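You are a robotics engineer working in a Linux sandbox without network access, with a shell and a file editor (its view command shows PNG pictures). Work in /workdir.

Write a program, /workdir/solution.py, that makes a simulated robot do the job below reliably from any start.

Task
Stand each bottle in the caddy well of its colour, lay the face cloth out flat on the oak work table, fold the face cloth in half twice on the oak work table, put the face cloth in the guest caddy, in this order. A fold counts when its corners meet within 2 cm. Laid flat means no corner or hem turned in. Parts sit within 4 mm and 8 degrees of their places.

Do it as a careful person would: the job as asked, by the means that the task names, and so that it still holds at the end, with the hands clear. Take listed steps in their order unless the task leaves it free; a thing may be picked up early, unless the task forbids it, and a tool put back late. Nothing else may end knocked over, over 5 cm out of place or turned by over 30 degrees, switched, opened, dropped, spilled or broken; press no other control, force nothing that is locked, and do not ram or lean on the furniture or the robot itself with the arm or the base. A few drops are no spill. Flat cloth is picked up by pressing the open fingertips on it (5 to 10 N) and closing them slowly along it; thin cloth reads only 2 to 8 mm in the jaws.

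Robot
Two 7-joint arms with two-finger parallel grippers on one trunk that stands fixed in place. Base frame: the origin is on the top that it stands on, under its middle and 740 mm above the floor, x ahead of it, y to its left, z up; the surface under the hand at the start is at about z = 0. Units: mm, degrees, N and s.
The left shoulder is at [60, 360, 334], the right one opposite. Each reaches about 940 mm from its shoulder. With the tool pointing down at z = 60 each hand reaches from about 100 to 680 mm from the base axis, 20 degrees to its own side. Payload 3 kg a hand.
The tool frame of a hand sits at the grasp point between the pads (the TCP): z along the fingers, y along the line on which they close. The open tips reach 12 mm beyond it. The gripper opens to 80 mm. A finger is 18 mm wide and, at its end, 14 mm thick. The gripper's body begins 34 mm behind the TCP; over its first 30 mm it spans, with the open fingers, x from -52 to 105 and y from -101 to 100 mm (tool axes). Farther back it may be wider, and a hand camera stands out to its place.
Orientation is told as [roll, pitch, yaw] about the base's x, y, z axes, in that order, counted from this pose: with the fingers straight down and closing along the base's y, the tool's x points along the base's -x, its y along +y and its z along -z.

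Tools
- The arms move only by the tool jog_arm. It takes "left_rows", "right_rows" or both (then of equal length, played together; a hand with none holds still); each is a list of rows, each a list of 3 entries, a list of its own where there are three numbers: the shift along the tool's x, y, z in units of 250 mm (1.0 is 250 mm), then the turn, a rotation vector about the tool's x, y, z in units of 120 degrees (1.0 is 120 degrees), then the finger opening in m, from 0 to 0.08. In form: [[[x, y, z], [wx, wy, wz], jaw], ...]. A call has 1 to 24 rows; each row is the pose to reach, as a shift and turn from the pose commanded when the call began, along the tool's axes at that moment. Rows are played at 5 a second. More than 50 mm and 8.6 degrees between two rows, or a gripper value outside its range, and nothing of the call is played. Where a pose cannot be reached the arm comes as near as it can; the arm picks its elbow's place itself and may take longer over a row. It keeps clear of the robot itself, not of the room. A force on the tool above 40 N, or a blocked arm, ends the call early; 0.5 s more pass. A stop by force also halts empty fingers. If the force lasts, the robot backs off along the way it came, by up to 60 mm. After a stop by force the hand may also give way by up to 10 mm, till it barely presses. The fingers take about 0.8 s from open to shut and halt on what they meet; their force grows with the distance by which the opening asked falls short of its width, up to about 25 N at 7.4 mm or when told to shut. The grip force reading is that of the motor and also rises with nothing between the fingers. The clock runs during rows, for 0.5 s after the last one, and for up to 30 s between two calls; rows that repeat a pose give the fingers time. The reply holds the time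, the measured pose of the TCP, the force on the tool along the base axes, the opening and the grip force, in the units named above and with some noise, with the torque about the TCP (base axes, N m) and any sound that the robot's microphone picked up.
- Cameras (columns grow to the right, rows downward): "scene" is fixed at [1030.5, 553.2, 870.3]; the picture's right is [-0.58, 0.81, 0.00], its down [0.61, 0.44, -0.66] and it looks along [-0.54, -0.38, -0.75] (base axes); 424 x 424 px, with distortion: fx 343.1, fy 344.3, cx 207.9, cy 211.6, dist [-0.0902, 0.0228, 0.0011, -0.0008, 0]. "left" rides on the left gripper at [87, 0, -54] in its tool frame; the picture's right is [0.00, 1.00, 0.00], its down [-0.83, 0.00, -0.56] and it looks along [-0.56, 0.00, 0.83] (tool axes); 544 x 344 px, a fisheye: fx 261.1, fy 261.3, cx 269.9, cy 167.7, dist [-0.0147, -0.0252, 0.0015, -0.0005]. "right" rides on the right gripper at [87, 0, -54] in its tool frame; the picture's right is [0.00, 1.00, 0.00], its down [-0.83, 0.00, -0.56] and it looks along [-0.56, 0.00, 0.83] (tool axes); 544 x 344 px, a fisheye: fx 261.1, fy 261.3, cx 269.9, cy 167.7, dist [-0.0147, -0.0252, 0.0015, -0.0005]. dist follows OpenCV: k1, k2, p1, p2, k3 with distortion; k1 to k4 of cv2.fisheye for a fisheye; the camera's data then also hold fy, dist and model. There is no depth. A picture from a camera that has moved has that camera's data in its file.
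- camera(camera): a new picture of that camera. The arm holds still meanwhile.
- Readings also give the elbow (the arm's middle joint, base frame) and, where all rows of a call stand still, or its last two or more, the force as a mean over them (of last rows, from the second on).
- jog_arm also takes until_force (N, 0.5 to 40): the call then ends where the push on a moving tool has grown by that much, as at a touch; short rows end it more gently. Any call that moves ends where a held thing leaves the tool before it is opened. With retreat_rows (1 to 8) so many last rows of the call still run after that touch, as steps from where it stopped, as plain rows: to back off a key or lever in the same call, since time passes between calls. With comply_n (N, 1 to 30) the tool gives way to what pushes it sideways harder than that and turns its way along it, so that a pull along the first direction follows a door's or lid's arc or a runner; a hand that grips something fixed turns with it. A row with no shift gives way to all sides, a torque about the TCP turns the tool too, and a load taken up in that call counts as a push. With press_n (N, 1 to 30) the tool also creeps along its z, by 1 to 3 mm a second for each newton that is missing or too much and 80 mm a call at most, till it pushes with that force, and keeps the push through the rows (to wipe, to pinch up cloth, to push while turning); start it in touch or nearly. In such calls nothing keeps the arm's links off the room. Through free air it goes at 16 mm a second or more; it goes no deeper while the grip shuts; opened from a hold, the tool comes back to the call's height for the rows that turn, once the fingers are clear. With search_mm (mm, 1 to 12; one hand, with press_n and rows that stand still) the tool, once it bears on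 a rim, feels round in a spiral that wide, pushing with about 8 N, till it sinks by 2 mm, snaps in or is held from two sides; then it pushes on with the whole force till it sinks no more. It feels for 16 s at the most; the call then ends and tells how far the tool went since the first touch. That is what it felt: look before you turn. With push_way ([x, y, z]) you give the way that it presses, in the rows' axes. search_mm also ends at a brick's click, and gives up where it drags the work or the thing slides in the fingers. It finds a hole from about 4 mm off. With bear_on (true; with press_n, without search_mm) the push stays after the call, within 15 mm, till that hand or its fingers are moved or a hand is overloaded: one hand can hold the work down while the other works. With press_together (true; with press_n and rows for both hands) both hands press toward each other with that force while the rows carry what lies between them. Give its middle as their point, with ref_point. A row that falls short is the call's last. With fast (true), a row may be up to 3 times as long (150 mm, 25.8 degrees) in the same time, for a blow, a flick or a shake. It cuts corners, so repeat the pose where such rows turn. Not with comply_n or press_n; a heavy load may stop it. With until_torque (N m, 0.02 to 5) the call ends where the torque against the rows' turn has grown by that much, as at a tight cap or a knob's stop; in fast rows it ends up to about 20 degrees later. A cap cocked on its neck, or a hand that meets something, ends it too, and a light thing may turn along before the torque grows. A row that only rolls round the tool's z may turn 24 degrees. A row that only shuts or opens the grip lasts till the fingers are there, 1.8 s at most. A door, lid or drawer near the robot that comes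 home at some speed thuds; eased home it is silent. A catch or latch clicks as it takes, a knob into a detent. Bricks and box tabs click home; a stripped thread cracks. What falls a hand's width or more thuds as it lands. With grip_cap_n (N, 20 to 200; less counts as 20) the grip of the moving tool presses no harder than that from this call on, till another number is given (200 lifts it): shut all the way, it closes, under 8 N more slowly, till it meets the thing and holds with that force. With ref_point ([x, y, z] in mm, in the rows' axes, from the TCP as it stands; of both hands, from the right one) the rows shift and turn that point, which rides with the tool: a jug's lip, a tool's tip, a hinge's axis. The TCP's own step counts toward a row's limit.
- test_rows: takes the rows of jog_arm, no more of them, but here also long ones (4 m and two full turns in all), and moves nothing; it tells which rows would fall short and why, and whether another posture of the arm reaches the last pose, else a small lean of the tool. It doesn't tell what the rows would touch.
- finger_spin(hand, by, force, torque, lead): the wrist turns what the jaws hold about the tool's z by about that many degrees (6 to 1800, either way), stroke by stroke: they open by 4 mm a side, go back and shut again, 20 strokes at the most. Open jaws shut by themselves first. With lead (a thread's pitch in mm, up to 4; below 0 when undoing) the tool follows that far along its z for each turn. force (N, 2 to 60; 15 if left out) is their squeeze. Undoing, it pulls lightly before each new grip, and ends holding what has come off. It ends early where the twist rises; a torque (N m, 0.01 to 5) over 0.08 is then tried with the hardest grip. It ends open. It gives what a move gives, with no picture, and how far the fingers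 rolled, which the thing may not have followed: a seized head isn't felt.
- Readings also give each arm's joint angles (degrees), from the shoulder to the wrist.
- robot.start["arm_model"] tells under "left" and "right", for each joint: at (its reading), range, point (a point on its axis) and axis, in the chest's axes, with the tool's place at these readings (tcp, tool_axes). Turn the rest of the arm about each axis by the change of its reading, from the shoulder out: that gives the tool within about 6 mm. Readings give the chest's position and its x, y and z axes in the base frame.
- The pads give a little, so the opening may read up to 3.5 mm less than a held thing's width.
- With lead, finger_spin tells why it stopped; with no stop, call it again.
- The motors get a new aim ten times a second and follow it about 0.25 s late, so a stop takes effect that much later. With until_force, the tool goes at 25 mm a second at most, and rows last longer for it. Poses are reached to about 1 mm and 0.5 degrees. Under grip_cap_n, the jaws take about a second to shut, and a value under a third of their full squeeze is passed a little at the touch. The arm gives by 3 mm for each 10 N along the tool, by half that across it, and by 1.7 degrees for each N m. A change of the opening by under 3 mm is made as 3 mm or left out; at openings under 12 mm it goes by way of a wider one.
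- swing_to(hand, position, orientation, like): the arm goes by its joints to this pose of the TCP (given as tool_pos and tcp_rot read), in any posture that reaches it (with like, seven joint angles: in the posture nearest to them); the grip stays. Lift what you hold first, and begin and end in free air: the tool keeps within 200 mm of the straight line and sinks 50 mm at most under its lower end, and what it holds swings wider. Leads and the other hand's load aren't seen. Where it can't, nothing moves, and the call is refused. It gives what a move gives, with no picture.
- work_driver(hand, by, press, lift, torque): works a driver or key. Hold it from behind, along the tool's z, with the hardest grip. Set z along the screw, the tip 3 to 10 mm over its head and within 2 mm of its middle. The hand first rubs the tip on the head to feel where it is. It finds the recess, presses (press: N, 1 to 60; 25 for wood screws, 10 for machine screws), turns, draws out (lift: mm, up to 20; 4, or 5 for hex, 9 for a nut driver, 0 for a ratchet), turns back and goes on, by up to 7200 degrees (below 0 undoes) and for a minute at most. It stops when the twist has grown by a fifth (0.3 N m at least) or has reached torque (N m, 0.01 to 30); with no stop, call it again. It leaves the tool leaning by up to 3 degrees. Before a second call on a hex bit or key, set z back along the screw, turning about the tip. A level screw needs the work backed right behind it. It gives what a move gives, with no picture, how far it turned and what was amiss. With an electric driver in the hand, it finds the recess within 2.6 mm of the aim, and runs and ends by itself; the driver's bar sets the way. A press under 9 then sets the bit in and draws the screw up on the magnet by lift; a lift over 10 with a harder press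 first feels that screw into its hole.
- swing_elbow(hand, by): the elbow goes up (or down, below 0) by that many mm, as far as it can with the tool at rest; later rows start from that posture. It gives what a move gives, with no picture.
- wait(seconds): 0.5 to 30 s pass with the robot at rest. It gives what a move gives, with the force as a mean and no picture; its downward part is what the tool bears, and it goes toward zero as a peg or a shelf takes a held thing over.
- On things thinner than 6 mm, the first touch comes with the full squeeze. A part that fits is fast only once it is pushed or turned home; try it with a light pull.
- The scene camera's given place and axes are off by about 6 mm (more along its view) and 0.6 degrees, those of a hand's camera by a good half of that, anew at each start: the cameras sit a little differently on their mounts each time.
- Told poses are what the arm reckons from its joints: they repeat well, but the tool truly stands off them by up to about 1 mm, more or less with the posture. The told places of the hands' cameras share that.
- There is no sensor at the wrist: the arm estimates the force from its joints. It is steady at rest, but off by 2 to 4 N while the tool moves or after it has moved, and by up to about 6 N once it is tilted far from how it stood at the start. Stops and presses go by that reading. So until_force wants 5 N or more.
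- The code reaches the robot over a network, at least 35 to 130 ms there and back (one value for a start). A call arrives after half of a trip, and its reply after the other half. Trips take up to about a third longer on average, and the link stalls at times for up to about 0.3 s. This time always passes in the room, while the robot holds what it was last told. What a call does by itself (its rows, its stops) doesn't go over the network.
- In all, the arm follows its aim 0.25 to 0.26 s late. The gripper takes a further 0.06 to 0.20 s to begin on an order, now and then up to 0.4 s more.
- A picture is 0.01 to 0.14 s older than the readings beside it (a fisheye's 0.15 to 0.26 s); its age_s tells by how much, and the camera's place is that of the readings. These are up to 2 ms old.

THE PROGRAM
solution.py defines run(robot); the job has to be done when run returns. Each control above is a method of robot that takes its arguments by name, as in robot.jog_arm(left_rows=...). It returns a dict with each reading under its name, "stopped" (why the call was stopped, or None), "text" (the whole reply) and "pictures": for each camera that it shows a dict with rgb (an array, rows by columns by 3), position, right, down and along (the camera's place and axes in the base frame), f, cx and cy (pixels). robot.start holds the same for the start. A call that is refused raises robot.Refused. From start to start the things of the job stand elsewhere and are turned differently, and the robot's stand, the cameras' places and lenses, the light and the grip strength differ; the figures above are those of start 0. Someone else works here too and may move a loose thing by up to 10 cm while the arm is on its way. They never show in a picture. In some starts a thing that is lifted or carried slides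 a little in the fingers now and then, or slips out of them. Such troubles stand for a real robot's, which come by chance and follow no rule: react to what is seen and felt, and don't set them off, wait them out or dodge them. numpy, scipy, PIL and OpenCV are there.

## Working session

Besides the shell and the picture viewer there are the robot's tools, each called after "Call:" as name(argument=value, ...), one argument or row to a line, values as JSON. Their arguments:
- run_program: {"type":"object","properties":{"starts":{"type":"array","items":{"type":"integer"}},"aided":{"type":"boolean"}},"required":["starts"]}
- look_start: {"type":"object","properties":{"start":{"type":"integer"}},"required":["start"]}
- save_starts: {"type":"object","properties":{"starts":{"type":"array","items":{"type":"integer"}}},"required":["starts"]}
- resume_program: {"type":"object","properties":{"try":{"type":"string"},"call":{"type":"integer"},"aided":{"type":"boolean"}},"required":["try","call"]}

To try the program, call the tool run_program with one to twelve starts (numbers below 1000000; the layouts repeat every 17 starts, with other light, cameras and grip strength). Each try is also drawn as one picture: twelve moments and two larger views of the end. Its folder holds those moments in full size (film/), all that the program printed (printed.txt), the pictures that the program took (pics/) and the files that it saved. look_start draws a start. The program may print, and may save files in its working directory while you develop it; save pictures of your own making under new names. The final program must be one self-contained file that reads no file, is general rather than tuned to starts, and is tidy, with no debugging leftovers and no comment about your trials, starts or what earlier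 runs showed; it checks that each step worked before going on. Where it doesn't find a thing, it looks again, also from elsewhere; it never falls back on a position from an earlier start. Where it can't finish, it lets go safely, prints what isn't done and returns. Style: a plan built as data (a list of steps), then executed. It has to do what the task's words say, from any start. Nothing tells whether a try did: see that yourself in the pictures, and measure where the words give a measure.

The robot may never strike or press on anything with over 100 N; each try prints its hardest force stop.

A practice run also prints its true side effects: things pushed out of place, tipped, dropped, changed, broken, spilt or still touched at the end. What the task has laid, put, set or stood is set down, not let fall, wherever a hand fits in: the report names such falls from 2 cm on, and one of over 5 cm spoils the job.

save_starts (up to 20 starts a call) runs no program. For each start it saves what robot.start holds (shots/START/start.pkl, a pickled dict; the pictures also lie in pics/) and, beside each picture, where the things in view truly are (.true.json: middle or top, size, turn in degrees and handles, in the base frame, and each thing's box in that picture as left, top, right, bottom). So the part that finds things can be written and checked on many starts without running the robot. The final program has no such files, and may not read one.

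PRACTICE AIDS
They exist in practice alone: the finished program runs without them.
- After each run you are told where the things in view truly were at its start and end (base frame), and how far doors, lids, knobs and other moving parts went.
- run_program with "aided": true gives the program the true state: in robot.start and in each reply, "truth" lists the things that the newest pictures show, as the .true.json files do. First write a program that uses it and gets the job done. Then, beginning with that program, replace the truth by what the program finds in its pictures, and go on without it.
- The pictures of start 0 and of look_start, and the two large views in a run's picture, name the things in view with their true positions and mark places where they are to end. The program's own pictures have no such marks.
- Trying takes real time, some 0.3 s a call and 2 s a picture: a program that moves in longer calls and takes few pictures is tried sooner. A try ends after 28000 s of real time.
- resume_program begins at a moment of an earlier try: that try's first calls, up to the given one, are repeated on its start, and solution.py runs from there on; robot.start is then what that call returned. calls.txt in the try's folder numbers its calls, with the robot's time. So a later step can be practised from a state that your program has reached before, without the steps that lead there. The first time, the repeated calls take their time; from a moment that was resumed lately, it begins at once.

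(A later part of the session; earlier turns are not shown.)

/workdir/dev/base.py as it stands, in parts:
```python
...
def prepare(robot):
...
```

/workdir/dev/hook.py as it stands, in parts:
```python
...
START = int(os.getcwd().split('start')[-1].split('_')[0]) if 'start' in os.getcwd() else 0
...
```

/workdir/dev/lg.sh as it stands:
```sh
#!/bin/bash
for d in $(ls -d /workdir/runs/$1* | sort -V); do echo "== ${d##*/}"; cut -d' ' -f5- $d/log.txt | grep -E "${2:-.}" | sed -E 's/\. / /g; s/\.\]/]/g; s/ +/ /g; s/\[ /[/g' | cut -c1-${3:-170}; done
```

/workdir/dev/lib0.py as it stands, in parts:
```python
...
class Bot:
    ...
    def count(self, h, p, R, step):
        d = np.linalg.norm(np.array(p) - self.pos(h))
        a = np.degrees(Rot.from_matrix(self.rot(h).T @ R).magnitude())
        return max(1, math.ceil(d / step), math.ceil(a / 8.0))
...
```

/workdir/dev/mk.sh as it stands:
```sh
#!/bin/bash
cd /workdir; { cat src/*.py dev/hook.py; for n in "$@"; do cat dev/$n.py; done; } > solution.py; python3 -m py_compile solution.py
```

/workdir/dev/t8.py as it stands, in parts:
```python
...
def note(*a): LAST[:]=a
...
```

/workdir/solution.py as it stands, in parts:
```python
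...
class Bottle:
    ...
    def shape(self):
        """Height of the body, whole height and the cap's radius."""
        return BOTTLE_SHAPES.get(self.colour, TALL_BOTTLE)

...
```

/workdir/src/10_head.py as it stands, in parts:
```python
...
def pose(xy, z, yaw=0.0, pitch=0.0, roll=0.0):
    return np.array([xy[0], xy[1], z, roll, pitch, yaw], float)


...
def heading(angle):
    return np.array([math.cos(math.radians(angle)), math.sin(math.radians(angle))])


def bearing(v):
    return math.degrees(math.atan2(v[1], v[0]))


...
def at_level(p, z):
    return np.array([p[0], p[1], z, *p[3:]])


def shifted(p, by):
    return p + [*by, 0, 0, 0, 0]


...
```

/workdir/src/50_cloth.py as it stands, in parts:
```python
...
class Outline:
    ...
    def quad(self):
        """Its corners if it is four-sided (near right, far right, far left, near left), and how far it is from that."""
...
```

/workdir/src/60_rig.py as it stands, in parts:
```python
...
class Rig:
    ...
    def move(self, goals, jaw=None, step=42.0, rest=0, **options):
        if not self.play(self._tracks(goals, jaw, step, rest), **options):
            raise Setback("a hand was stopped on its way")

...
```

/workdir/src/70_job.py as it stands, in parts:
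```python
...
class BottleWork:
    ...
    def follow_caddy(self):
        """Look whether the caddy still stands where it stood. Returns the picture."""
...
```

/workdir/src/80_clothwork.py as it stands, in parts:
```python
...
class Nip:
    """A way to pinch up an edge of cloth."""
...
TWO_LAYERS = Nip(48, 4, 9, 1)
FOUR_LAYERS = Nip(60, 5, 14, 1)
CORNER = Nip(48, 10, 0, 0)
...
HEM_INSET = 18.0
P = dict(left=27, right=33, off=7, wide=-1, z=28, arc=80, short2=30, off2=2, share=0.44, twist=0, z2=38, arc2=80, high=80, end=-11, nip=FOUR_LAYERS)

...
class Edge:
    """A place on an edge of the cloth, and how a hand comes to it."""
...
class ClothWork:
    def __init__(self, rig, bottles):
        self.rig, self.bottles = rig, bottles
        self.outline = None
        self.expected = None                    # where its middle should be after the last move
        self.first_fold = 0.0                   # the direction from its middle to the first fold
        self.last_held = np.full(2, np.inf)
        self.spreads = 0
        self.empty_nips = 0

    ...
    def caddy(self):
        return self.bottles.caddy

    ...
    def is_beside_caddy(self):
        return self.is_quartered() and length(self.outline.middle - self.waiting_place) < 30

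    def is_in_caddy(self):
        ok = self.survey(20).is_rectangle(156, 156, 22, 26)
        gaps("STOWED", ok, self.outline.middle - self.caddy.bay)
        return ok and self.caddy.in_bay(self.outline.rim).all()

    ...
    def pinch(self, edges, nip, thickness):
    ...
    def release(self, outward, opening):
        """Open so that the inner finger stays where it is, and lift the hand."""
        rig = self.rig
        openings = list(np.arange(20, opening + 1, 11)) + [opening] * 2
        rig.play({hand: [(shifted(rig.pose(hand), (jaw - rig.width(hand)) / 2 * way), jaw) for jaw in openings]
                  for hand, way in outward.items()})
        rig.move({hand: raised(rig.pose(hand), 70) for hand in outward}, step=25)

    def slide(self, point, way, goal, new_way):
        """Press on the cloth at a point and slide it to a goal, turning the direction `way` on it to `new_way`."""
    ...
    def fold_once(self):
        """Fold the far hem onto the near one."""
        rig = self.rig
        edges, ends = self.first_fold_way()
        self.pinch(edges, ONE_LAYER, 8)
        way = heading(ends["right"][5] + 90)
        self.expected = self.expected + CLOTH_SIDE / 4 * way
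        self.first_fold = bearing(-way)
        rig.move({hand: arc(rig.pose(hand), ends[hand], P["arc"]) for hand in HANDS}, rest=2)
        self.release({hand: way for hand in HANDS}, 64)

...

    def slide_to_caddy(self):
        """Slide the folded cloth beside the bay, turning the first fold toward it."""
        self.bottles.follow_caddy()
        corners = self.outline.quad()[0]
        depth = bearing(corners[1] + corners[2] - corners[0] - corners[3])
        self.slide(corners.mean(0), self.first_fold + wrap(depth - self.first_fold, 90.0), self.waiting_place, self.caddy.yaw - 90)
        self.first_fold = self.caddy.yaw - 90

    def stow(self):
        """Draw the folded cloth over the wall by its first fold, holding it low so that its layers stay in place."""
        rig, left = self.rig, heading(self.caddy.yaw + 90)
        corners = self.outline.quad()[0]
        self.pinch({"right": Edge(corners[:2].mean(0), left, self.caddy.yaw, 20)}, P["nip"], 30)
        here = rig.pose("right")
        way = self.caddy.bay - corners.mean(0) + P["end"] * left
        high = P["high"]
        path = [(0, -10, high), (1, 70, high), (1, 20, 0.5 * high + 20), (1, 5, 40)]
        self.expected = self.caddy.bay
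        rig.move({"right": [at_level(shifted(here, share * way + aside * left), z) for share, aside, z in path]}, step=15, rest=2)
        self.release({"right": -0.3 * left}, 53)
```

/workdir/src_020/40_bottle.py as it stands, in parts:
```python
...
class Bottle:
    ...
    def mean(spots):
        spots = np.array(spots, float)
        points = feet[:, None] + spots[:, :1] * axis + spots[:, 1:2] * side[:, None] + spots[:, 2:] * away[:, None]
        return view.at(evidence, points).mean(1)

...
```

Call:
run_program(
  starts=[6,7,8,9,10,11],
  aided=true,
)

```text
start 6: the program ran to its end; ended at 242 s after 109 calls; force stops 0; side effects: none; picture: runs/023_start6/film.png
truly, at the start (base frame, mm): after sun bottle middle [363.0, 325.0, 44.0], turned -102.0 degrees; bath foam bottle middle [443.0, 205.0, 44.0], turned -93.0 degrees; hand wash bottle middle [492.0, 422.0, 39.0], turned -167.0 degrees; bath salts bottle middle [363.0, 205.0, 37.0], turned -75.0 degrees; shampoo bottle middle [403.0, 265.0, 44.0], turned -66.0 degrees; face cloth middle [376.0, -90.0, 12.0], its own corners [[428.0, 26.0, 3.0], [343.0, 78.0, 3.0], [289.0, -205.0, 10.0], [402.0, -256.0, 6.0]], 42% lying open; oak work table top [353.0, -50.0, 0.0], turned -90.0 degrees; guest caddy top [340.0, -375.0, 5.0], turned -90.0 degrees; toiletries tray middle [403.0, 265.0, 6.0], turned -90.0 degrees; yellow t-shirt middle [641.0, -421.0, 32.0], its own corners (two of the hem, then the upper outer ends) [[562.0, -425.0, 1.0], [634.0, -417.0, 1.0], [690.0, -519.0, 1.0], [586.0, -344.0, 1.0]], the middle of its top edge [725.0, -443.0, 5.0], 20% lying open; guest caddy middle [378.0, -375.0, 14.0], turned -90.0 degrees
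truly, at the end (base frame, mm): after sun bottle middle [363.0, 325.0, 44.0], turned -102.0 degrees; bath foam bottle middle [443.0, 205.0, 44.0], turned -93.0 degrees; hand wash bottle middle [492.0, 422.0, 39.0], turned -167.0 degrees; bath salts bottle middle [363.0, 205.0, 37.0], turned -75.0 degrees; shampoo bottle middle [403.0, 265.0, 44.0], turned -66.0 degrees; face cloth middle [333.0, -374.0, 27.0], its own corners [[372.0, -371.0, 9.0], [396.0, -344.0, 8.0], [398.0, -338.0, 8.0], [399.0, -309.0, 15.0]], 22% lying open; oak work table top [353.0, -50.0, 0.0], turned -90.0 degrees; guest caddy top [341.0, -375.0, 5.0], turned -90.0 degrees; guest caddy middle [378.0, -375.0, 14.0], turned -90.0 degrees; yellow t-shirt middle [641.0, -421.0, 32.0], its own corners (two of the hem, then the upper outer ends) [[562.0, -425.0, 1.0], [634.0, -417.0, 1.0], [690.0, -519.0, 1.0], [586.0, -344.0, 1.0]], the middle of its top edge [725.0, -443.0, 5.0], 20% lying open

start 7: the program ran to its end; ended at 247 s after 109 calls; force stops 0; side effects: none; picture: runs/023_start7/film.png
truly, at the start (base frame, mm): after sun bottle middle [313.0, 275.0, 44.0], turned -102.0 degrees; bath foam bottle middle [393.0, 155.0, 44.0], turned -93.0 degrees; hand wash bottle middle [385.0, 368.0, 39.0], turned 127.0 degrees; bath salts bottle middle [313.0, 155.0, 37.0], turned -75.0 degrees; shampoo bottle middle [353.0, 215.0, 44.0], turned -66.0 degrees; face cloth middle [338.0, -141.0, 12.0], its own corners [[389.0, -24.0, 3.0], [303.0, 26.0, 3.0], [252.0, -257.0, 10.0], [365.0, -306.0, 6.0]], 42% lying open; oak work table top [303.0, -100.0, 0.0], turned -90.0 degrees; guest caddy top [290.0, -425.0, 5.0], turned -90.0 degrees; toiletries tray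 middle [353.0, 215.0, 6.0], turned -90.0 degrees
truly, at the end (base frame, mm): after sun bottle middle [313.0, 275.0, 44.0], turned -102.0 degrees; bath foam bottle middle [393.0, 155.0, 44.0], turned -93.0 degrees; hand wash bottle middle [385.0, 368.0, 39.0], turned 127.0 degrees; bath salts bottle middle [313.0, 155.0, 37.0], turned -75.0 degrees; shampoo bottle middle [353.0, 215.0, 44.0], turned -66.0 degrees; face cloth middle [278.0, -420.0, 27.0], its own corners [[322.0, -434.0, 10.0], [352.0, -426.0, 8.0], [361.0, -444.0, 9.0], [370.0, -454.0, 26.0]], 21% lying open; oak work table top [303.0, -100.0, 0.0], turned -90.0 degrees; guest caddy top [291.0, -425.0, 5.0], turned -90.0 degrees; guest caddy middle [328.0, -425.0, 14.0], turned -90.0 degrees; yellow t-shirt middle [591.0, -471.0, 32.0], its own corners (two of the hem, then the upper outer ends) [[512.0, -475.0, 1.0], [584.0, -467.0, 1.0], [640.0, -569.0, 1.0], [536.0, -394.0, 1.0]], the middle of its top edge [675.0, -493.0, 5.0], 20% lying open

start 8: the program ran to its end; ended at 230 s after 109 calls; force stops 0; side effects: none; picture: runs/023_start8/film.png
truly, at the start (base frame, mm): after sun bottle middle [381.0, 283.0, 44.0], turned -106.0 degrees; bath foam bottle middle [452.0, 158.0, 44.0], turned -97.0 degrees; hand wash bottle middle [438.0, 283.0, 44.0], turned 102.0 degrees; bath salts bottle middle [373.0, 164.0, 37.0], turned -79.0 degrees; shampoo bottle middle [417.0, 221.0, 44.0], turned -70.0 degrees; face cloth middle [378.0, -87.0, 12.0], its own corners [[429.0, 29.0, 3.0], [344.0, 80.0, 4.0], [292.0, -203.0, 10.0], [412.0, -254.0, 3.0]], 43% lying open; oak work table top [353.0, -100.0, 0.0], turned -90.0 degrees; guest caddy top [340.0, -425.0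, 5.0], turned -90.0 degrees; toiletries tray middle [417.0, 221.0, 6.0], turned -94.0 degrees
truly, at the end (base frame, mm): after sun bottle middle [381.0, 283.0, 44.0], turned -106.0 degrees; bath foam bottle middle [452.0, 158.0, 44.0], turned -97.0 degrees; hand wash bottle middle [438.0, 283.0, 44.0], turned 102.0 degrees; bath salts bottle middle [373.0, 164.0, 37.0], turned -79.0 degrees; shampoo bottle middle [417.0, 221.0, 44.0], turned -70.0 degrees; face cloth middle [329.0, -425.0, 30.0], its own corners [[376.0, -404.0, 8.0], [385.0, -383.0, 8.0], [400.0, -369.0, 11.0], [385.0, -361.0, 20.0]], 19% lying open; oak work table top [353.0, -100.0, 0.0], turned -90.0 degrees; guest caddy top [340.0, -425.0, 5.0], turned -90.0 degrees; guest caddy middle [378.0, -425.0, 14.0], turned -90.0 degrees; yellow t-shirt middle [641.0, -471.0, 32.0], its own corners (two of the hem, then the upper outer ends) [[562.0, -476.0, 1.0], [634.0, -467.0, 1.0], [690.0, -569.0, 1.0], [586.0, -394.0, 1.0]], the middle of its top edge [725.0, -493.0, 5.0], 20% lying open

start 9: the program ran to its end; ended at 271 s after 109 calls; force stops 0; side effects: none; picture: runs/023_start9/film.png
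truly, at the start (base frame, mm): after sun bottle middle [313.0, 275.0, 44.0], turned -102.0 degrees; bath foam bottle middle [393.0, 155.0, 44.0], turned -93.0 degrees; hand wash bottle middle [454.0, 292.0, 39.0], turned 46.0 degrees; bath salts bottle middle [313.0, 155.0, 37.0], turned -75.0 degrees; shampoo bottle middle [353.0, 215.0, 44.0], turned -66.0 degrees; face cloth middle [322.0, -113.0, 12.0], its own corners [[381.0, -1.0, 3.0], [299.0, 56.0, 4.0], [228.0, -224.0, 10.0], [345.0, -283.0, 3.0]], 43% lying open; oak work table top [303.0, -100.0, 0.0], turned -90.0 degrees; guest caddy top [291.0, -425.0, 5.0], turned -90.0 degrees; toiletries tray middle [353.0, 215.0, 6.0], turned -90.0 degrees; yellow t-shirt middle [591.0, -471.0, 32.0], its own corners (two of the hem, then the upper outer ends) [[512.0, -475.0, 1.0], [584.0, -467.0, 1.0], [640.0, -569.0, 1.0], [536.0, -394.0, 1.0]], the middle of its top edge [675.0, -493.0, 5.0], 20% lying open; guest caddy middle [328.0, -425.0, 14.0], turned -90.0 degrees
truly, at the end (base frame, mm): after sun bottle middle [313.0, 275.0, 44.0], turned -102.0 degrees; bath foam bottle middle [393.0, 155.0, 44.0], turned -93.0 degrees; hand wash bottle middle [454.0, 292.0, 39.0], turned 46.0 degrees; bath salts bottle middle [313.0, 155.0, 37.0], turned -75.0 degrees; shampoo bottle middle [353.0, 215.0, 44.0], turned -66.0 degrees; face cloth middle [279.0, -425.0, 29.0], its own corners [[273.0, -437.0, 8.0], [346.0, -456.0, 8.0], [361.0, -474.0, 8.0], [363.0, -460.0, 16.0]], 20% lying open; oak work table top [303.0, -100.0, 0.0], turned -90.0 degrees; guest caddy top [290.0, -425.0, 5.0], turned -90.0 degrees; guest caddy middle [328.0, -425.0, 14.0], turned -90.0 degrees; yellow t-shirt middle [591.0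, -471.0, 32.0], its own corners (two of the hem, then the upper outer ends) [[512.0, -475.0, 1.0], [584.0, -467.0, 1.0], [640.0, -569.0, 1.0], [536.0, -394.0, 1.0]], the middle of its top edge [675.0, -493.0, 5.0], 20% lying open

start 10: the program ran to its end; ended at 253 s after 109 calls; force stops 0; side effects: none; picture: runs/023_start10/film.png
truly, at the start (base frame, mm): after sun bottle middle [320.0, 273.0, 44.0], turned -98.0 degrees; bath foam bottle middle [408.0, 158.0, 44.0], turned -89.0 degrees; hand wash bottle middle [403.0, 367.0, 39.0], turned -107.0 degrees; bath salts bottle middle [328.0, 153.0, 37.0], turned -71.0 degrees; shampoo bottle middle [364.0, 215.0, 44.0], turned -62.0 degrees; face cloth middle [323.0, -108.0, 12.0], its own corners [[375.0, 8.0, 3.0], [290.0, 60.0, 3.0], [236.0, -223.0, 10.0], [356.0, -275.0, 3.0]], 43% lying open; oak work table top [303.0, -100.0, 0.0], turned -90.0 degrees; guest caddy top [290.0, -425.0, 5.0], turned -90.0 degrees; toiletries tray middle [364.0, 215.0, 6.0], turned -86.0 degrees
truly, at the end (base frame, mm): after sun bottle middle [320.0, 273.0, 44.0], turned -98.0 degrees; bath foam bottle middle [408.0, 158.0, 44.0], turned -89.0 degrees; hand wash bottle middle [403.0, 367.0, 39.0], turned -107.0 degrees; bath salts bottle middle [328.0, 153.0, 37.0], turned -71.0 degrees; shampoo bottle middle [364.0, 215.0, 44.0], turned -62.0 degrees; face cloth middle [271.0, -428.0, 26.0], its own corners [[344.0, -344.0, 8.0], [315.0, -400.0, 12.0], [332.0, -379.0, 13.0], [335.0, -356.0, 30.0]], 21% lying open; oak work table top [303.0, -100.0, 0.0], turned -90.0 degrees; guest caddy top [290.0, -425.0, 5.0], turned -90.0 degrees; guest caddy middle [328.0, -425.0, 14.0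], turned -90.0 degrees; yellow t-shirt middle [591.0, -471.0, 32.0], its own corners (two of the hem, then the upper outer ends) [[512.0, -476.0, 1.0], [584.0, -467.0, 1.0], [640.0, -569.0, 1.0], [536.0, -394.0, 1.0]], the middle of its top edge [675.0, -493.0, 5.0], 20% lying open

start 11: the program ran to its end; ended at 226 s after 108 calls; force stops 0; side effects: none; picture: runs/023_start11/film.png
truly, at the start (base frame, mm): after sun bottle middle [313.0, 375.0, 44.0], turned -102.0 degrees; bath foam bottle middle [393.0, 255.0, 44.0], turned -93.0 degrees; hand wash bottle middle [382.0, 469.0, 39.0], turned 18.0 degrees; bath salts bottle middle [313.0, 255.0, 37.0], turned -75.0 degrees; shampoo bottle middle [353.0, 315.0, 44.0], turned -66.0 degrees; face cloth middle [311.0, -40.0, 12.0], its own corners [[367.0, 74.0, 3.0], [284.0, 128.0, 3.0], [222.0, -153.0, 10.0], [330.0, -206.0, 8.0]], 42% lying open; oak work table top [303.0, 0.0, 0.0], turned -90.0 degrees; guest caddy top [290.0, -325.0, 5.0], turned -90.0 degrees; toiletries tray middle [353.0, 315.0, 6.0], turned -90.0 degrees
truly, at the end (base frame, mm): after sun bottle middle [313.0, 375.0, 44.0], turned -102.0 degrees; bath foam bottle middle [393.0, 255.0, 44.0], turned -93.0 degrees; hand wash bottle middle [382.0, 469.0, 39.0], turned 18.0 degrees; bath salts bottle middle [313.0, 255.0, 37.0], turned -75.0 degrees; shampoo bottle middle [353.0, 315.0, 44.0], turned -66.0 degrees; face cloth middle [301.0, -320.0, 25.0], its own corners [[290.0, -248.0, 9.0], [241.0, -250.0, 30.0], [308.0, -232.0, 28.0], [300.0, -239.0, 36.0]], 22% lying open; oak work table top [303.0, 0.0, 0.0], turned -90.0 degrees; guest caddy top [290.0, -325.0, 5.0], turned -90.0 degrees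; guest caddy middle [328.0, -325.0, 14.0], turned -90.0 degrees; yellow t-shirt middle [591.0, -371.0, 32.0], its own corners (two of the hem, then the upper outer ends) [[512.0, -376.0, 1.0], [584.0, -367.0, 1.0], [640.0, -469.0, 1.0], [536.0, -294.0, 1.0]], the middle of its top edge [675.0, -393.0, 5.0], 20% lying open; toiletries tray middle [353.0, 315.0, 6.0], turned -90.0 degrees
```

```bash
cd /workdir; dev/lg.sh 023 "FOLD|NIP|HANG|LAID|SETBACK|VAR|^!" 140
```

```text
== 023_start6
FOLD1 [0 2 9] [1 9 15] | True 
FOLD2 [0 2 6] [0 14 8] [-1 4 19] 14 | True 
VAR (0, 80, 5, 0) 
NIP [1 1 6] [3 12 8] [4 4 20] 12 | z 30.5 30.0 w 15.9 
HANG [1 10 10] [4 17 5] [6 21 25] 22 | 
LAID [9 29 7] [13 39 4] [16 35 23] 41 | 7.9 
FOLD2 [6 34 0] [8 47 0] [0 44 17] 48 | False 
NIP [13 21 0] [21 35 -1] [15 31 14] 41 | z 33.2 33.9 w 20.5 
HANG [5 14 8] [12 22 0] [7 27 21] 28 | 
LAID [10 22 3] [14 25 0] [17 34 19] 38 | 2.4 
FOLD2 [7 21 3] [12 25 0] [9 50 13] 51 | False 
NIP [4 23 1] [7 29 0] [2 49 25] 49 | z 38.2 36.8 w 20.5 
HANG [-7 24 15] [-9 31 16] [-17 41 42] 44 | 
LAID [20 20 0] [25 28 0] [19 47 15] 51 | 4.3 
FOLD2 [24 27 -1] [26 33 -1] [27 62 6] 68 | False 
== 023_start7
FOLD1 [1 3 10] [3 9 15] | True 
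FOLD2 [1 3 5] [2 14 8] [0 4 17] 14 | True 
VAR (90, 80, 5, 0) 
NIP [0 3 5] [-3 13 8] [-8 -2 16] 16 | z 29.8 31.4 w 18.7 
HANG [-17 1 10] [-31 7 20] [-40 -4 32] 40 | 
LAID [-6 28 2] [3 36 1] [-9 44 15] 45 | 7.8 
FOLD2 [-5 26 0] [9 32 0] [4 36 11] 36 | False 
! jog_arm ['stopped in row 13 (right hand): the held thing left the tool; the commanded pose is now the measured one'] 
NIP [-12 24 0] [-2 41 0] [-18 43 10] 47 | z 27.2 26.5 w 40.3 
HANG [-8 12 4] [1 28 -6] [-9 34 4] 35 | 
LAID [-12 9 3] [-9 33 0] [-19 32 4] 37 | 8.1 
FOLD2 [-10 23 3] [10 37 0] [-2 42 9] 42 | False 
NIP [-3 31 2] [13 52 1] [1 55 15] 55 | z 37.5 36.3 w 18.7 
HANG [-2 16 11] [12 36 6] [10 42 31] 43 | 
LAID [30 6 -3] [36 -1 -3] [47 -9 16] 48 | 5.8 
FOLD2 [30 8 -2] [39 -10 -1] [48 -20 16] 52 | False 
== 023_start8
FOLD1 [1 3 12] [3 8 16] | True 
FOLD2 [1 3 5] [4 14 8] [3 4 19] 15 | True 
VAR (0, 80, 10, 0) 
NIP [2 3 5] [7 13 6] [7 5 20] 15 | z 30.4 28.1 w 18.4 
HANG [6 12 9] [7 19 7] [10 22 28] 24 | 
LAID [11 19 5] [14 26 4] [20 27 24] 34 | 6.5 
FOLD2 [0 8 7] [5 14 3] [0 10 22] 15 | False 
NIP [2 5 6] [9 10 1] [4 8 21] 13 | z 32.0 29.2 w 22.8 
HANG [1 8 8] [8 13 3] [2 11 23] 15 | 
LAID [2 5 7] [10 9 2] [3 7 22] 13 | 7.2 
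FOLD2 [1 3 5] [8 11 0] [0 4 19] 14 | False 
NIP [-3 6 5] [0 19 3] [-2 3 20] 19 | z 40.9 34.3 w 25.8 
HANG [-6 5 5] [-8 18 8] [-18 6 24] 20 | 
LAID [9 26 2] [20 33 8] [5 37 21] 39 | 5.9 
FOLD2 [9 21 0] [24 35 3] [9 43 12] 44 | False 
== 023_start9
FOLD1 [1 2 10] [-1 11 16] | True 
FOLD2 [1 3 5] [3 14 7] [3 5 19] 14 | True 
VAR (90, 80, 10, 0) 
NIP [0 2 5] [-2 12 9] [-4 -3 17] 15 | z 29.4 27.4 w 16.5 
HANG [-23 0 16] [-28 10 25] [-39 -4 40] 39 | 
LAID [1 25 4] [5 38 0] [-3 42 14] 42 | 9.6 
FOLD2 [2 22 0] [10 39 0] [3 45 11] 45 | False 
NIP [-8 17 0] [1 36 0] [-16 38 3] 41 | z 26.6 25.9 w 25.7 
HANG [-11 17 -5] [-5 36 -10] [-18 39 -3] 43 | 
LAID [-11 19 0] [-10 42 0] [-22 41 4] 47 | 4.9 
FOLD2 [-10 28 0] [17 49 0] [2 52 5] 52 | False 
NIP [-3 31 2] [37 51 2] [23 57 9] 63 | z 40.8 34.0 w 22.1 
HANG [21 33 0] [50 51 -6] [53 62 19] 82 | 
LAID [71 -18 1] [86 -35 1] [87 -26 9] 93 | 7.0 
FOLD2 [73 -19 0] [88 -37 0] [90 -23 8] 95 | False 
== 023_start10
FOLD1 [-6 0 5] [-2 8 6] | True 
FOLD2 [-6 0 5] [-8 8 11] [-1 1 19] 11 | True 
VAR (0, 64, 7, 0) 
NIP [-5 -1 5] [-6 8 11] [4 -1 21] 13 | z 30.0 28.3 w 12.3 
HANG [-20 -12 53] [-23 -2 56] [-13 -4 72] 23 | 
LAID [-51 -77 -15] [-58 -71 -11] [-46 -58 -7] 92 | 8.0 
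FOLD2 [-52 -77 -21] [-59 -70 -18] [-52 -67 -11] 93 | False 
NIP [-38 -75 -24] [-41 -59 -23] [-40 -63 -13] 84 | z 34.6 32.3 w 17.5 
HANG [-40 -76 77] [-43 -61 76] [-41 -63 90] 86 | 
LAID [-49 81 11] [-54 96 10] [-52 93 23] 110 | 7.7 
FOLD2 [-54 85 2] [-63 99 0] [-66 97 16] 117 | False 
NIP [-57 84 1] [-67 94 3] [-60 102 20] 118 | z 45.6 41.2 w 14.0 
HANG [-36 97 62] [-49 105 61] [-52 99 79] 116 | 
LAID [-29 -57 3] [-12 -36 5] [-9 -26 25] 64 | -1.6 
FOLD2 [-29 -56 4] [-12 -35 5] [-9 -12 22] 63 | False 
== 023_start11
FOLD1 [-2 4 11] [1 11 15] | True 
FOLD2 [-2 4 6] [2 12 8] [2 4 19] 12 | True 
VAR (45, 80, 7, 20) 
! jog_arm ['stopped in row 16 (right hand): the held thing left the tool; the commanded pose is now the measured one'] 
NIP [0 4 6] [4 11 11] [6 3 18] 12 | z 29.6 28.2 w 27.1 
HANG [-26 -3 25] [-23 2 31] [-34 -1 52] 34 | 
LAID [-42 6 8] [-37 9 12] [-39 -6 23] 42 | 5.4 
FOLD2 [-45 6 0] [-49 15 1] [-60 11 12] 61 | False 
! jog_arm ['stopped in row 5 (right hand): the held thing left the tool; the commanded pose is now the measured one'] 
NIP [-44 9 7] [-47 18 10] [-54 15 26] 56 | z 34.9 33.2 w 70.8 
HANG [-46 6 0] [-50 16 0] [-53 8 13] 54 | 
LAID [-46 6 0] [-50 16 0] [-53 8 13] 54 | -8.1 
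FOLD2 [-46 6 0] [-50 16 0] [-53 8 13] 54 | False 
! jog_arm ['stopped in row 9 (right hand): the held thing left the tool; the commanded pose is now the measured one'] 
NIP [-45 5 25] [-49 10 30] [-43 -10 52] 50 | z 33.3 30.9 w 54.5 
HANG [-49 2 8] [-9 33 4] [-5 23 19] 51 | 
LAID [-50 -2 21] [6 15 49] [5 3 48] 59 | 9.7 
FOLD2 [-49 -2 21] [18 16 19] [10 9 27] 69 | False 
```

```bash
cd /workdir; python3 -c "
import cv2,numpy as np,glob,re
rows=[]
for s in (8,6,9):
    d=f'runs/023_start{s}'
    n=int(re.search(r'p(\d+)\] NIP',open(d+'/log.txt').read()).group(1))
    im=[]
    for k in (n,n+1,n+2,n+3,n+4):
        a=cv2.imread(d+'/my_p%03d.png'%k)
        a=a[0:344,100:444] if a.shape[1]==544 else a[90:290,90:290]
        im.append(cv2.resize(a,(300,300)))
    rows.append(np.hstack(im))
cv2.imwrite('pics/tmp.png',np.vstack(rows))"; grep quad runs/023_start8/log.txt | cut -c1-260 | sed -E 's/quad \[\[[^T]*\]\] \[/ [/' | tail -4; grep -n "back" runs/018_start19/solution.py 2>/dev/null | tail -4; ls runs/018_start19 | grep -v -E "^(my_)?p[0-9]"
```

```text
[132s w504 c58 p14]  [147.26 155.43 150.84 160.63] 5.71 cloth TRUE [[373, 50, 3], [374, 53, 8], [377, 64, 11], [376, 54, 22]] top 40.0 open 0.27
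[164s w746 c75 p20]  [145.87 134.31 142.79 110.57] 27.6 cloth TRUE [[269, -393, 8], [269, -385, 15], [274, -379, 11], [269, -383, 30]] top 61.0 open 0.19
[196s w980 c92 p26]  [145.14 128.45 149.64 103.57] 24.34 cloth TRUE [[369, -42, 3], [370, -39, 8], [377, -31, 3], [369, -38, 22]] top 57.0 open 0.18
[230s w1261 c109 p32]  [135.24 111.67 116.99 137.18] 16.98 cloth TRUE [[376, -404, 8], [385, -383, 8], [400, -369, 11], [385, -361, 20]] top 63.0 open 0.19
1238:        rig.move({"right": [at(0, -10, high), at(1, 70, high), at(1, 20 - P["back"], 0.5 * high + 20), at(1, -P["back"], here[2] + 8)]}, step=15, rest=2)
1239:        if P["back"]:
1300:        r.grip(['right'], 50); raise Setback('induced')
1310:    P.update([dict(high=70, back=0), dict(high=70, back=18), dict(high=90, back=0), dict(high=90, back=18), dict(high=115, back=0), dict(high=140, back=0)][START % 6])
calls.txt
film
film.png
log.txt
pics
printed.txt
solution.py
```

View /workdir/pics/tmp.png

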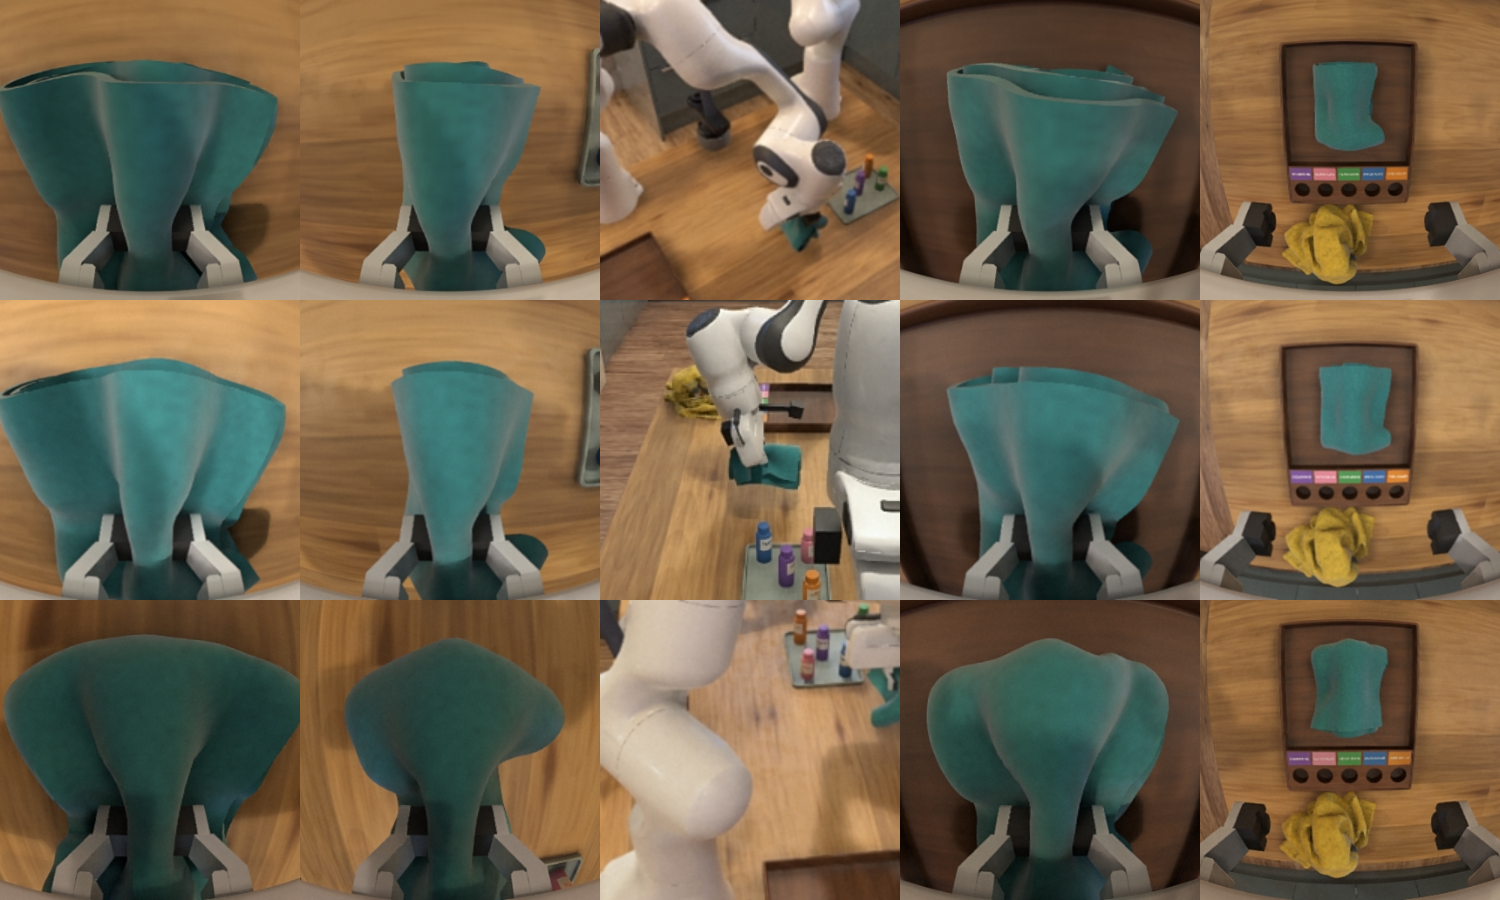

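```bash
cd /workdir; grep -n "^SPINE" runs/018_start19/solution.py runs/019_start0/solution.py; sed -n 1222,1247p runs/018_start19/solution.py
```

```text
runs/018_start19/solution.py:1026:SPINE = Nip(36, 6, 0, 0)
runs/019_start0/solution.py:1026:SPINE = Nip(36, 6, 0, 0)
        rig, caddy = self.rig, self.bottles.caddy
        left = heading(caddy.yaw + 90)
        corners = self.outline.quad()[0]
        self.slide(corners.mean(0), bearing(corners[1:3].sum(0) - corners[::3].sum(0)), caddy.bay + 240 * left, caddy.yaw, 30)
        corners = self.survey(15).quad()[0]
        self.is_rectangle(CLOTH_SIDE / 2, CLOTH_SIDE / 2, 22)
        gaps("SLID", True)
        spine = corners[:2].mean(0)
        self.pinch({"right": Edge(spine, left, caddy.yaw, 20)}, SPINE, 30)
        here = rig.pose("right")
        way = caddy.bay - corners.mean(0) + P["end"] * left

        def at(share, aside, z):
            return at_level(shifted(here, share * way + aside * left), z)

        high = P["high"]
        rig.move({"right": [at(0, -10, high), at(1, 70, high), at(1, 20 - P["back"], 0.5 * high + 20), at(1, -P["back"], here[2] + 8)]}, step=15, rest=2)
        if P["back"]:
            rig.move({"right": at(1, 0, here[2] + 8)}, step=6, rest=2)
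        self.release({"right": -left}, 53)
        self.outline.rim += way
        self.survey(20)
        ok = self.is_rectangle(CLOTH_SIDE / 2, CLOTH_SIDE / 2, 22)
        gaps("STOWED", ok, self.outline.middle - caddy.bay)
```

```bash
cd /workdir; python3 - <<'E'
def sub(f, a, b):
    s=open(f).read(); assert s.count(a)==1, (f,a,s.count(a)); open(f,'w').write(s.replace(a,b))
f='src/80_clothwork.py'
sub(f,'FOUR_LAYERS = Nip(60, 5, 14, 1)','SPINE = Nip(36, 6, 0, 0)')
sub(f,'high=80, end=-11, nip=FOUR_LAYERS)','high=80, end=0, back=18, low=36)')
sub(f,'''        self.first_fold = 0.0                   # the direction from its middle to the first fold
''','')
sub(f,'''        self.first_fold = bearing(-way)
''','')
s=open(f).read()
a=s.index('    def slide_to_caddy')
s=s[:a]+'''    def slide_to_caddy(self):
        """Slide the folded cloth beside the bay, square to it."""
        self.bottles.follow_caddy()
        near_right, far_right, far_left, near_left = corners = self.outline.quad()[0]
        self.slide(corners.mean(0), bearing(far_right + far_left - near_right - near_left), self.waiting_place, self.caddy.yaw)

    def stow(self):
        """Draw the folded cloth low over the wall by its spine.

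        Drawing rolls the upper half toward the spine, so the hand ends with a short push back.
        """
        rig, left = self.rig, heading(self.caddy.yaw + 90)
        corners = self.outline.quad()[0]
        self.pinch({"right": Edge(corners[:2].mean(0), left, self.caddy.yaw, 20)}, SPINE, 30)
        here = rig.pose("right")
        there = shifted(here, self.caddy.bay - corners.mean(0) + P["end"] * left)
        high, low = P["high"], P["low"]
        path = [(here, -10, high), (there, 70, high), (there, 20, 0.5 * high + 20), (there, 0, low)]
        self.expected = self.caddy.bay
        rig.move({"right": [at_level(shifted(p, aside * left), z) for p, aside, z in path]}, step=15, rest=2)
        rig.move({"right": at_level(shifted(there, P["back"] * left), low)}, step=6, rest=2)
        self.release({"right": -0.3 * left}, 53)
'''
open(f,'w').write(s)
E
cat > dev/s3.py <<'E'
def run(robot):
    rig, job, cloth = prepare(robot)
    P['back'], P['high'] = V = [(12, 75), (20, 75), (28, 75), (12, 110), (20, 110), (28, 110)][START % 6]
    note('VAR', V)
    cloth.slide_to_caddy(); cloth.is_beside_caddy(); cloth.stow(); cloth.is_in_caddy()
E
dev/mk.sh base s3
```

```text
(no output)
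```

Call:
run_program(
  starts=[12,13,14,15,16,17],
  aided=true,
)

```text
start 12: the program ran to its end; ended at 189 s after 81 calls; force stops 0; side effects: none; picture: runs/024_start12/film.png
truly, at the start (base frame, mm): after sun bottle middle [325.0, 279.0, 44.0], turned -111.0 degrees; bath foam bottle middle [385.0, 148.0, 44.0], turned -102.0 degrees; hand wash bottle middle [438.0, 372.0, 39.0], turned 166.0 degrees; bath salts bottle middle [306.0, 161.0, 37.0], turned -84.0 degrees; shampoo bottle middle [355.0, 213.0, 44.0], turned -75.0 degrees; face cloth middle [327.0, -117.0, 12.0], its own corners [[385.0, -5.0, 3.0], [303.0, 51.0, 3.0], [234.0, -228.0, 10.0], [350.0, -286.0, 3.0]], 43% lying open; oak work table top [303.0, -100.0, 0.0], turned -90.0 degrees; guest caddy top [291.0, -425.0, 5.0], turned -90.0 degrees; toiletries tray middle [355.0, 213.0, 6.0], turned -99.0 degrees; yellow t-shirt middle [591.0, -471.0, 32.0], its own corners (two of the hem, then the upper outer ends) [[512.0, -475.0, 1.0], [584.0, -467.0, 1.0], [640.0, -569.0, 1.0], [536.0, -394.0, 1.0]], the middle of its top edge [675.0, -493.0, 5.0], 20% lying open; guest caddy middle [328.0, -425.0, 14.0], turned -90.0 degrees; clock case tray middle [503.0, -190.0, -180.0], turned -90.0 degrees
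truly, at the end (base frame, mm): after sun bottle middle [325.0, 279.0, 44.0], turned -111.0 degrees; bath foam bottle middle [336.0, 153.0, 19.0], turned -85.0 degrees; hand wash bottle middle [438.0, 372.0, 39.0], turned 166.0 degrees; bath salts bottle middle [252.0, 191.0, 19.0], turned -139.0 degrees; shampoo bottle middle [355.0, 213.0, 44.0], turned -75.0 degrees; face cloth middle [298.0, -424.0, 18.0], its own corners [[230.0, -344.0, 8.0], [232.0, -344.0, 14.0], [239.0, -340.0, 21.0], [254.0, -349.0, 28.0]], 26% lying open; oak work table top [303.0, -100.0, 0.0], turned -90.0 degrees; guest caddy top [291.0, -425.0, 5.0], turned -90.0 degrees; guest caddy middle [328.0, -425.0, 14.0], turned -90.0 degrees; yellow t-shirt middle [591.0, -471.0, 32.0], its own corners (two of the hem, then the upper outer ends) [[512.0, -475.0, 1.0], [584.0, -467.0, 1.0], [640.0, -569.0, 1.0], [536.0, -394.0, 1.0]], the middle of its top edge [675.0, -493.0, 5.0], 20% lying open

start 13: the program ran to its end; ended at 188 s after 81 calls; force stops 0; side effects: none; picture: runs/024_start13/film.png
truly, at the start (base frame, mm): after sun bottle middle [302.0, 277.0, 44.0], turned -84.0 degrees; bath foam bottle middle [415.0, 187.0, 44.0], turned -75.0 degrees; hand wash bottle middle [357.0, 299.0, 44.0], turned 132.0 degrees; bath salts bottle middle [339.0, 162.0, 37.0], turned -57.0 degrees; shampoo bottle middle [359.0, 232.0, 44.0], turned -48.0 degrees; face cloth middle [356.0, -128.0, 12.0], its own corners [[411.0, -14.0, 3.0], [327.0, 40.0, 3.0], [266.0, -241.0, 10.0], [385.0, -296.0, 3.0]], 43% lying open; oak work table top [303.0, -100.0, 0.0], turned -90.0 degrees; guest caddy top [291.0, -425.0, 5.0], turned -90.0 degrees; toiletries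 tray middle [359.0, 232.0, 6.0], turned -72.0 degrees
truly, at the end (base frame, mm): after sun bottle middle [302.0, 277.0, 44.0], turned -84.0 degrees; bath foam bottle middle [415.0, 187.0, 44.0], turned -75.0 degrees; hand wash bottle middle [357.0, 299.0, 44.0], turned 132.0 degrees; bath salts bottle middle [339.0, 162.0, 37.0], turned -57.0 degrees; shampoo bottle middle [359.0, 232.0, 44.0], turned -48.0 degrees; face cloth middle [292.0, -421.0, 19.0], its own corners [[222.0, -345.0, 8.0], [227.0, -346.0, 16.0], [233.0, -340.0, 18.0], [231.0, -356.0, 28.0]], 26% lying open; oak work table top [303.0, -100.0, 0.0], turned -90.0 degrees; guest caddy top [290.0, -425.0, 5.0], turned -90.0 degrees; guest caddy middle [328.0, -425.0, 14.0], turned -90.0 degrees; yellow t-shirt middle [591.0, -471.0, 32.0], its own corners (two of the hem, then the upper outer ends) [[512.0, -475.0, 1.0], [584.0, -467.0, 1.0], [640.0, -569.0, 1.0], [536.0, -394.0, 1.0]], the middle of its top edge [675.0, -493.0, 5.0], 20% lying open

start 14: the program ran to its end; ended at 158 s after 71 calls; force stops 0; side effects: none; picture: runs/024_start14/film.png
truly, at the start (base frame, mm): after sun bottle middle [325.0, 373.0, 44.0], turned -96.0 degrees; bath foam bottle middle [416.0, 261.0, 44.0], turned -87.0 degrees; hand wash bottle middle [432.0, 456.0, 39.0], turned 152.0 degrees; bath salts bottle middle [337.0, 253.0, 37.0], turned -69.0 degrees; shampoo bottle middle [371.0, 317.0, 44.0], turned -60.0 degrees; face cloth middle [378.0, -9.0, 12.0], its own corners [[415.0, 112.0, 3.0], [324.0, 153.0, 3.0], [307.0, -135.0, 10.0], [432.0, -171.0, 3.0]], 43% lying open; oak work table top [303.0, 0.0, 0.0], turned -90.0 degrees; guest caddy top [290.0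, -325.0, 5.0], turned -90.0 degrees; toiletries tray middle [371.0, 317.0, 6.0], turned -84.0 degrees
truly, at the end (base frame, mm): after sun bottle middle [325.0, 373.0, 44.0], turned -96.0 degrees; bath foam bottle middle [416.0, 261.0, 44.0], turned -87.0 degrees; hand wash bottle middle [432.0, 456.0, 39.0], turned 152.0 degrees; bath salts bottle middle [337.0, 253.0, 37.0], turned -69.0 degrees; shampoo bottle middle [371.0, 317.0, 44.0], turned -60.0 degrees; face cloth middle [294.0, -316.0, 19.0], its own corners [[230.0, -248.0, 8.0], [227.0, -244.0, 14.0], [221.0, -237.0, 19.0], [229.0, -248.0, 27.0]], 26% lying open; oak work table top [303.0, 0.0, 0.0], turned -90.0 degrees; guest caddy top [290.0, -325.0, 5.0], turned -90.0 degrees; guest caddy middle [328.0, -325.0, 14.0], turned -90.0 degrees; yellow t-shirt middle [591.0, -371.0, 32.0], its own corners (two of the hem, then the upper outer ends) [[512.0, -376.0, 1.0], [584.0, -367.0, 1.0], [640.0, -469.0, 1.0], [536.0, -294.0, 1.0]], the middle of its top edge [675.0, -393.0, 5.0], 20% lying open; toiletries tray middle [371.0, 317.0, 6.0], turned -84.0 degrees

start 15: the program ran to its end; ended at 185 s after 82 calls; force stops 0; side effects: none; picture: runs/024_start15/film.png
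truly, at the start (base frame, mm): after sun bottle middle [313.0, 275.0, 44.0], turned -102.0 degrees; bath foam bottle middle [393.0, 155.0, 44.0], turned -93.0 degrees; hand wash bottle middle [354.0, 347.0, 39.0], turned 39.0 degrees; bath salts bottle middle [313.0, 155.0, 37.0], turned -75.0 degrees; shampoo bottle middle [353.0, 215.0, 44.0], turned -66.0 degrees; face cloth middle [345.0, -77.0, 12.0], its own corners [[398.0, 38.0, 3.0], [313.0, 91.0, 3.0], [257.0, -191.0, 10.0], [376.0, -245.0, 3.0]], 42% lying open; oak work table top [303.0, -100.0, 0.0], turned -90.0 degrees; guest caddy top [291.0, -425.0, 5.0], turned -90.0 degrees; toiletries tray middle [353.0, 215.0, 6.0], turned -90.0 degrees; yellow t-shirt middle [591.0, -471.0, 32.0], its own corners (two of the hem, then the upper outer ends) [[512.0, -475.0, 1.0], [584.0, -467.0, 1.0], [640.0, -569.0, 1.0], [536.0, -394.0, 1.0]], the middle of its top edge [675.0, -493.0, 5.0], 20% lying open
truly, at the end (base frame, mm): after sun bottle middle [313.0, 275.0, 44.0], turned -102.0 degrees; bath foam bottle middle [393.0, 155.0, 44.0], turned -93.0 degrees; hand wash bottle middle [354.0, 347.0, 39.0], turned 39.0 degrees; bath salts bottle middle [313.0, 155.0, 37.0], turned -75.0 degrees; shampoo bottle middle [353.0, 215.0, 44.0], turned -66.0 degrees; face cloth middle [290.0, -422.0, 18.0], its own corners [[223.0, -350.0, 8.0], [224.0, -346.0, 15.0], [228.0, -338.0, 18.0], [220.0, -358.0, 26.0]], 27% lying open; oak work table top [303.0, -100.0, 0.0], turned -90.0 degrees; guest caddy top [290.0, -425.0, 5.0], turned -90.0 degrees; guest caddy middle [328.0, -425.0, 14.0], turned -90.0 degrees; yellow t-shirt middle [591.0, -471.0, 32.0], its own corners (two of the hem, then the upper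 outer ends) [[512.0, -475.0, 1.0], [584.0, -467.0, 1.0], [640.0, -569.0, 1.0], [536.0, -394.0, 1.0]], the middle of its top edge [675.0, -493.0, 5.0], 20% lying open

start 16: the program ran to its end; ended at 168 s after 72 calls; force stops 0; side effects: none; picture: runs/024_start16/film.png
truly, at the start (base frame, mm): after sun bottle middle [306.0, 375.0, 44.0], turned -101.0 degrees; bath foam bottle middle [388.0, 257.0, 44.0], turned -92.0 degrees; hand wash bottle middle [454.0, 372.0, 39.0], turned -108.0 degrees; bath salts bottle middle [308.0, 255.0, 37.0], turned -74.0 degrees; shampoo bottle middle [347.0, 316.0, 44.0], turned -65.0 degrees; face cloth middle [375.0, -4.0, 12.0], its own corners [[428.0, 111.0, 3.0], [343.0, 164.0, 3.0], [288.0, -119.0, 10.0], [407.0, -172.0, 3.0]], 42% lying open; oak work table top [303.0, 0.0, 0.0], turned -90.0 degrees; guest caddy top [290.0, -325.0, 5.0], turned -90.0 degrees; toiletries tray middle [347.0, 316.0, 6.0], turned -89.0 degrees
truly, at the end (base frame, mm): after sun bottle middle [306.0, 375.0, 44.0], turned -101.0 degrees; bath foam bottle middle [388.0, 257.0, 44.0], turned -92.0 degrees; hand wash bottle middle [454.0, 372.0, 39.0], turned -108.0 degrees; bath salts bottle middle [308.0, 255.0, 37.0], turned -74.0 degrees; shampoo bottle middle [347.0, 316.0, 44.0], turned -65.0 degrees; face cloth middle [291.0, -327.0, 18.0], its own corners [[223.0, -253.0, 8.0], [227.0, -255.0, 14.0], [232.0, -242.0, 17.0], [220.0, -260.0, 26.0]], 26% lying open; oak work table top [303.0, 0.0, 0.0], turned -90.0 degrees; guest caddy top [290.0, -325.0, 5.0], turned -90.0 degrees; guest caddy middle [328.0, -325.0, 14.0], turned -90.0 degrees; yellow t-shirt middle [591.0, -371.0, 32.0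], its own corners (two of the hem, then the upper outer ends) [[512.0, -376.0, 1.0], [584.0, -367.0, 1.0], [640.0, -469.0, 1.0], [536.0, -294.0, 1.0]], the middle of its top edge [675.0, -393.0, 5.0], 20% lying open; toiletries tray middle [347.0, 316.0, 6.0], turned -89.0 degrees

start 17: the program ran to its end; ended at 172 s after 72 calls; force stops 0; side effects: none; picture: runs/024_start17/film.png
truly, at the start (base frame, mm): after sun bottle middle [363.0, 375.0, 44.0], turned -102.0 degrees; bath foam bottle middle [443.0, 255.0, 44.0], turned -93.0 degrees; hand wash bottle middle [504.0, 411.0, 39.0], turned 60.0 degrees; bath salts bottle middle [363.0, 255.0, 37.0], turned -75.0 degrees; shampoo bottle middle [403.0, 315.0, 44.0], turned -66.0 degrees; face cloth middle [416.0, -17.0, 12.0], its own corners [[471.0, 97.0, 3.0], [387.0, 151.0, 3.0], [327.0, -131.0, 10.0], [445.0, -185.0, 3.0]], 43% lying open; oak work table top [353.0, 0.0, 0.0], turned -90.0 degrees; guest caddy top [340.0, -325.0, 5.0], turned -90.0 degrees; toiletries tray middle [403.0, 315.0, 6.0], turned -90.0 degrees; yellow t-shirt middle [641.0, -371.0, 32.0], its own corners (two of the hem, then the upper outer ends) [[562.0, -376.0, 1.0], [634.0, -367.0, 1.0], [690.0, -469.0, 1.0], [586.0, -294.0, 1.0]], the middle of its top edge [725.0, -393.0, 5.0], 20% lying open
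truly, at the end (base frame, mm): after sun bottle middle [363.0, 375.0, 44.0], turned -102.0 degrees; bath foam bottle middle [443.0, 255.0, 44.0], turned -93.0 degrees; hand wash bottle middle [504.0, 411.0, 39.0], turned 60.0 degrees; bath salts bottle middle [363.0, 255.0, 37.0], turned -75.0 degrees; shampoo bottle middle [403.0, 315.0, 44.0], turned -66.0 degrees; face cloth middle [335.0, -327.0, 19.0], its own corners [[257.0, -263.0, 8.0], [261.0, -263.0, 15.0], [264.0, -252.0, 18.0], [259.0, -272.0, 27.0]], 27% lying open; oak work table top [353.0, 0.0, 0.0], turned -90.0 degrees; guest caddy top [340.0, -325.0, 5.0], turned -90.0 degrees; guest caddy middle [378.0, -325.0, 14.0], turned -90.0 degrees; yellow t-shirt middle [641.0, -371.0, 32.0], its own corners (two of the hem, then the upper outer ends) [[562.0, -376.0, 1.0], [634.0, -367.0, 1.0], [690.0, -469.0, 1.0], [586.0, -294.0, 1.0]], the middle of its top edge [725.0, -393.0, 5.0], 20% lying open; toiletries tray middle [403.0, 315.0, 6.0], turned -90.0 degrees
```

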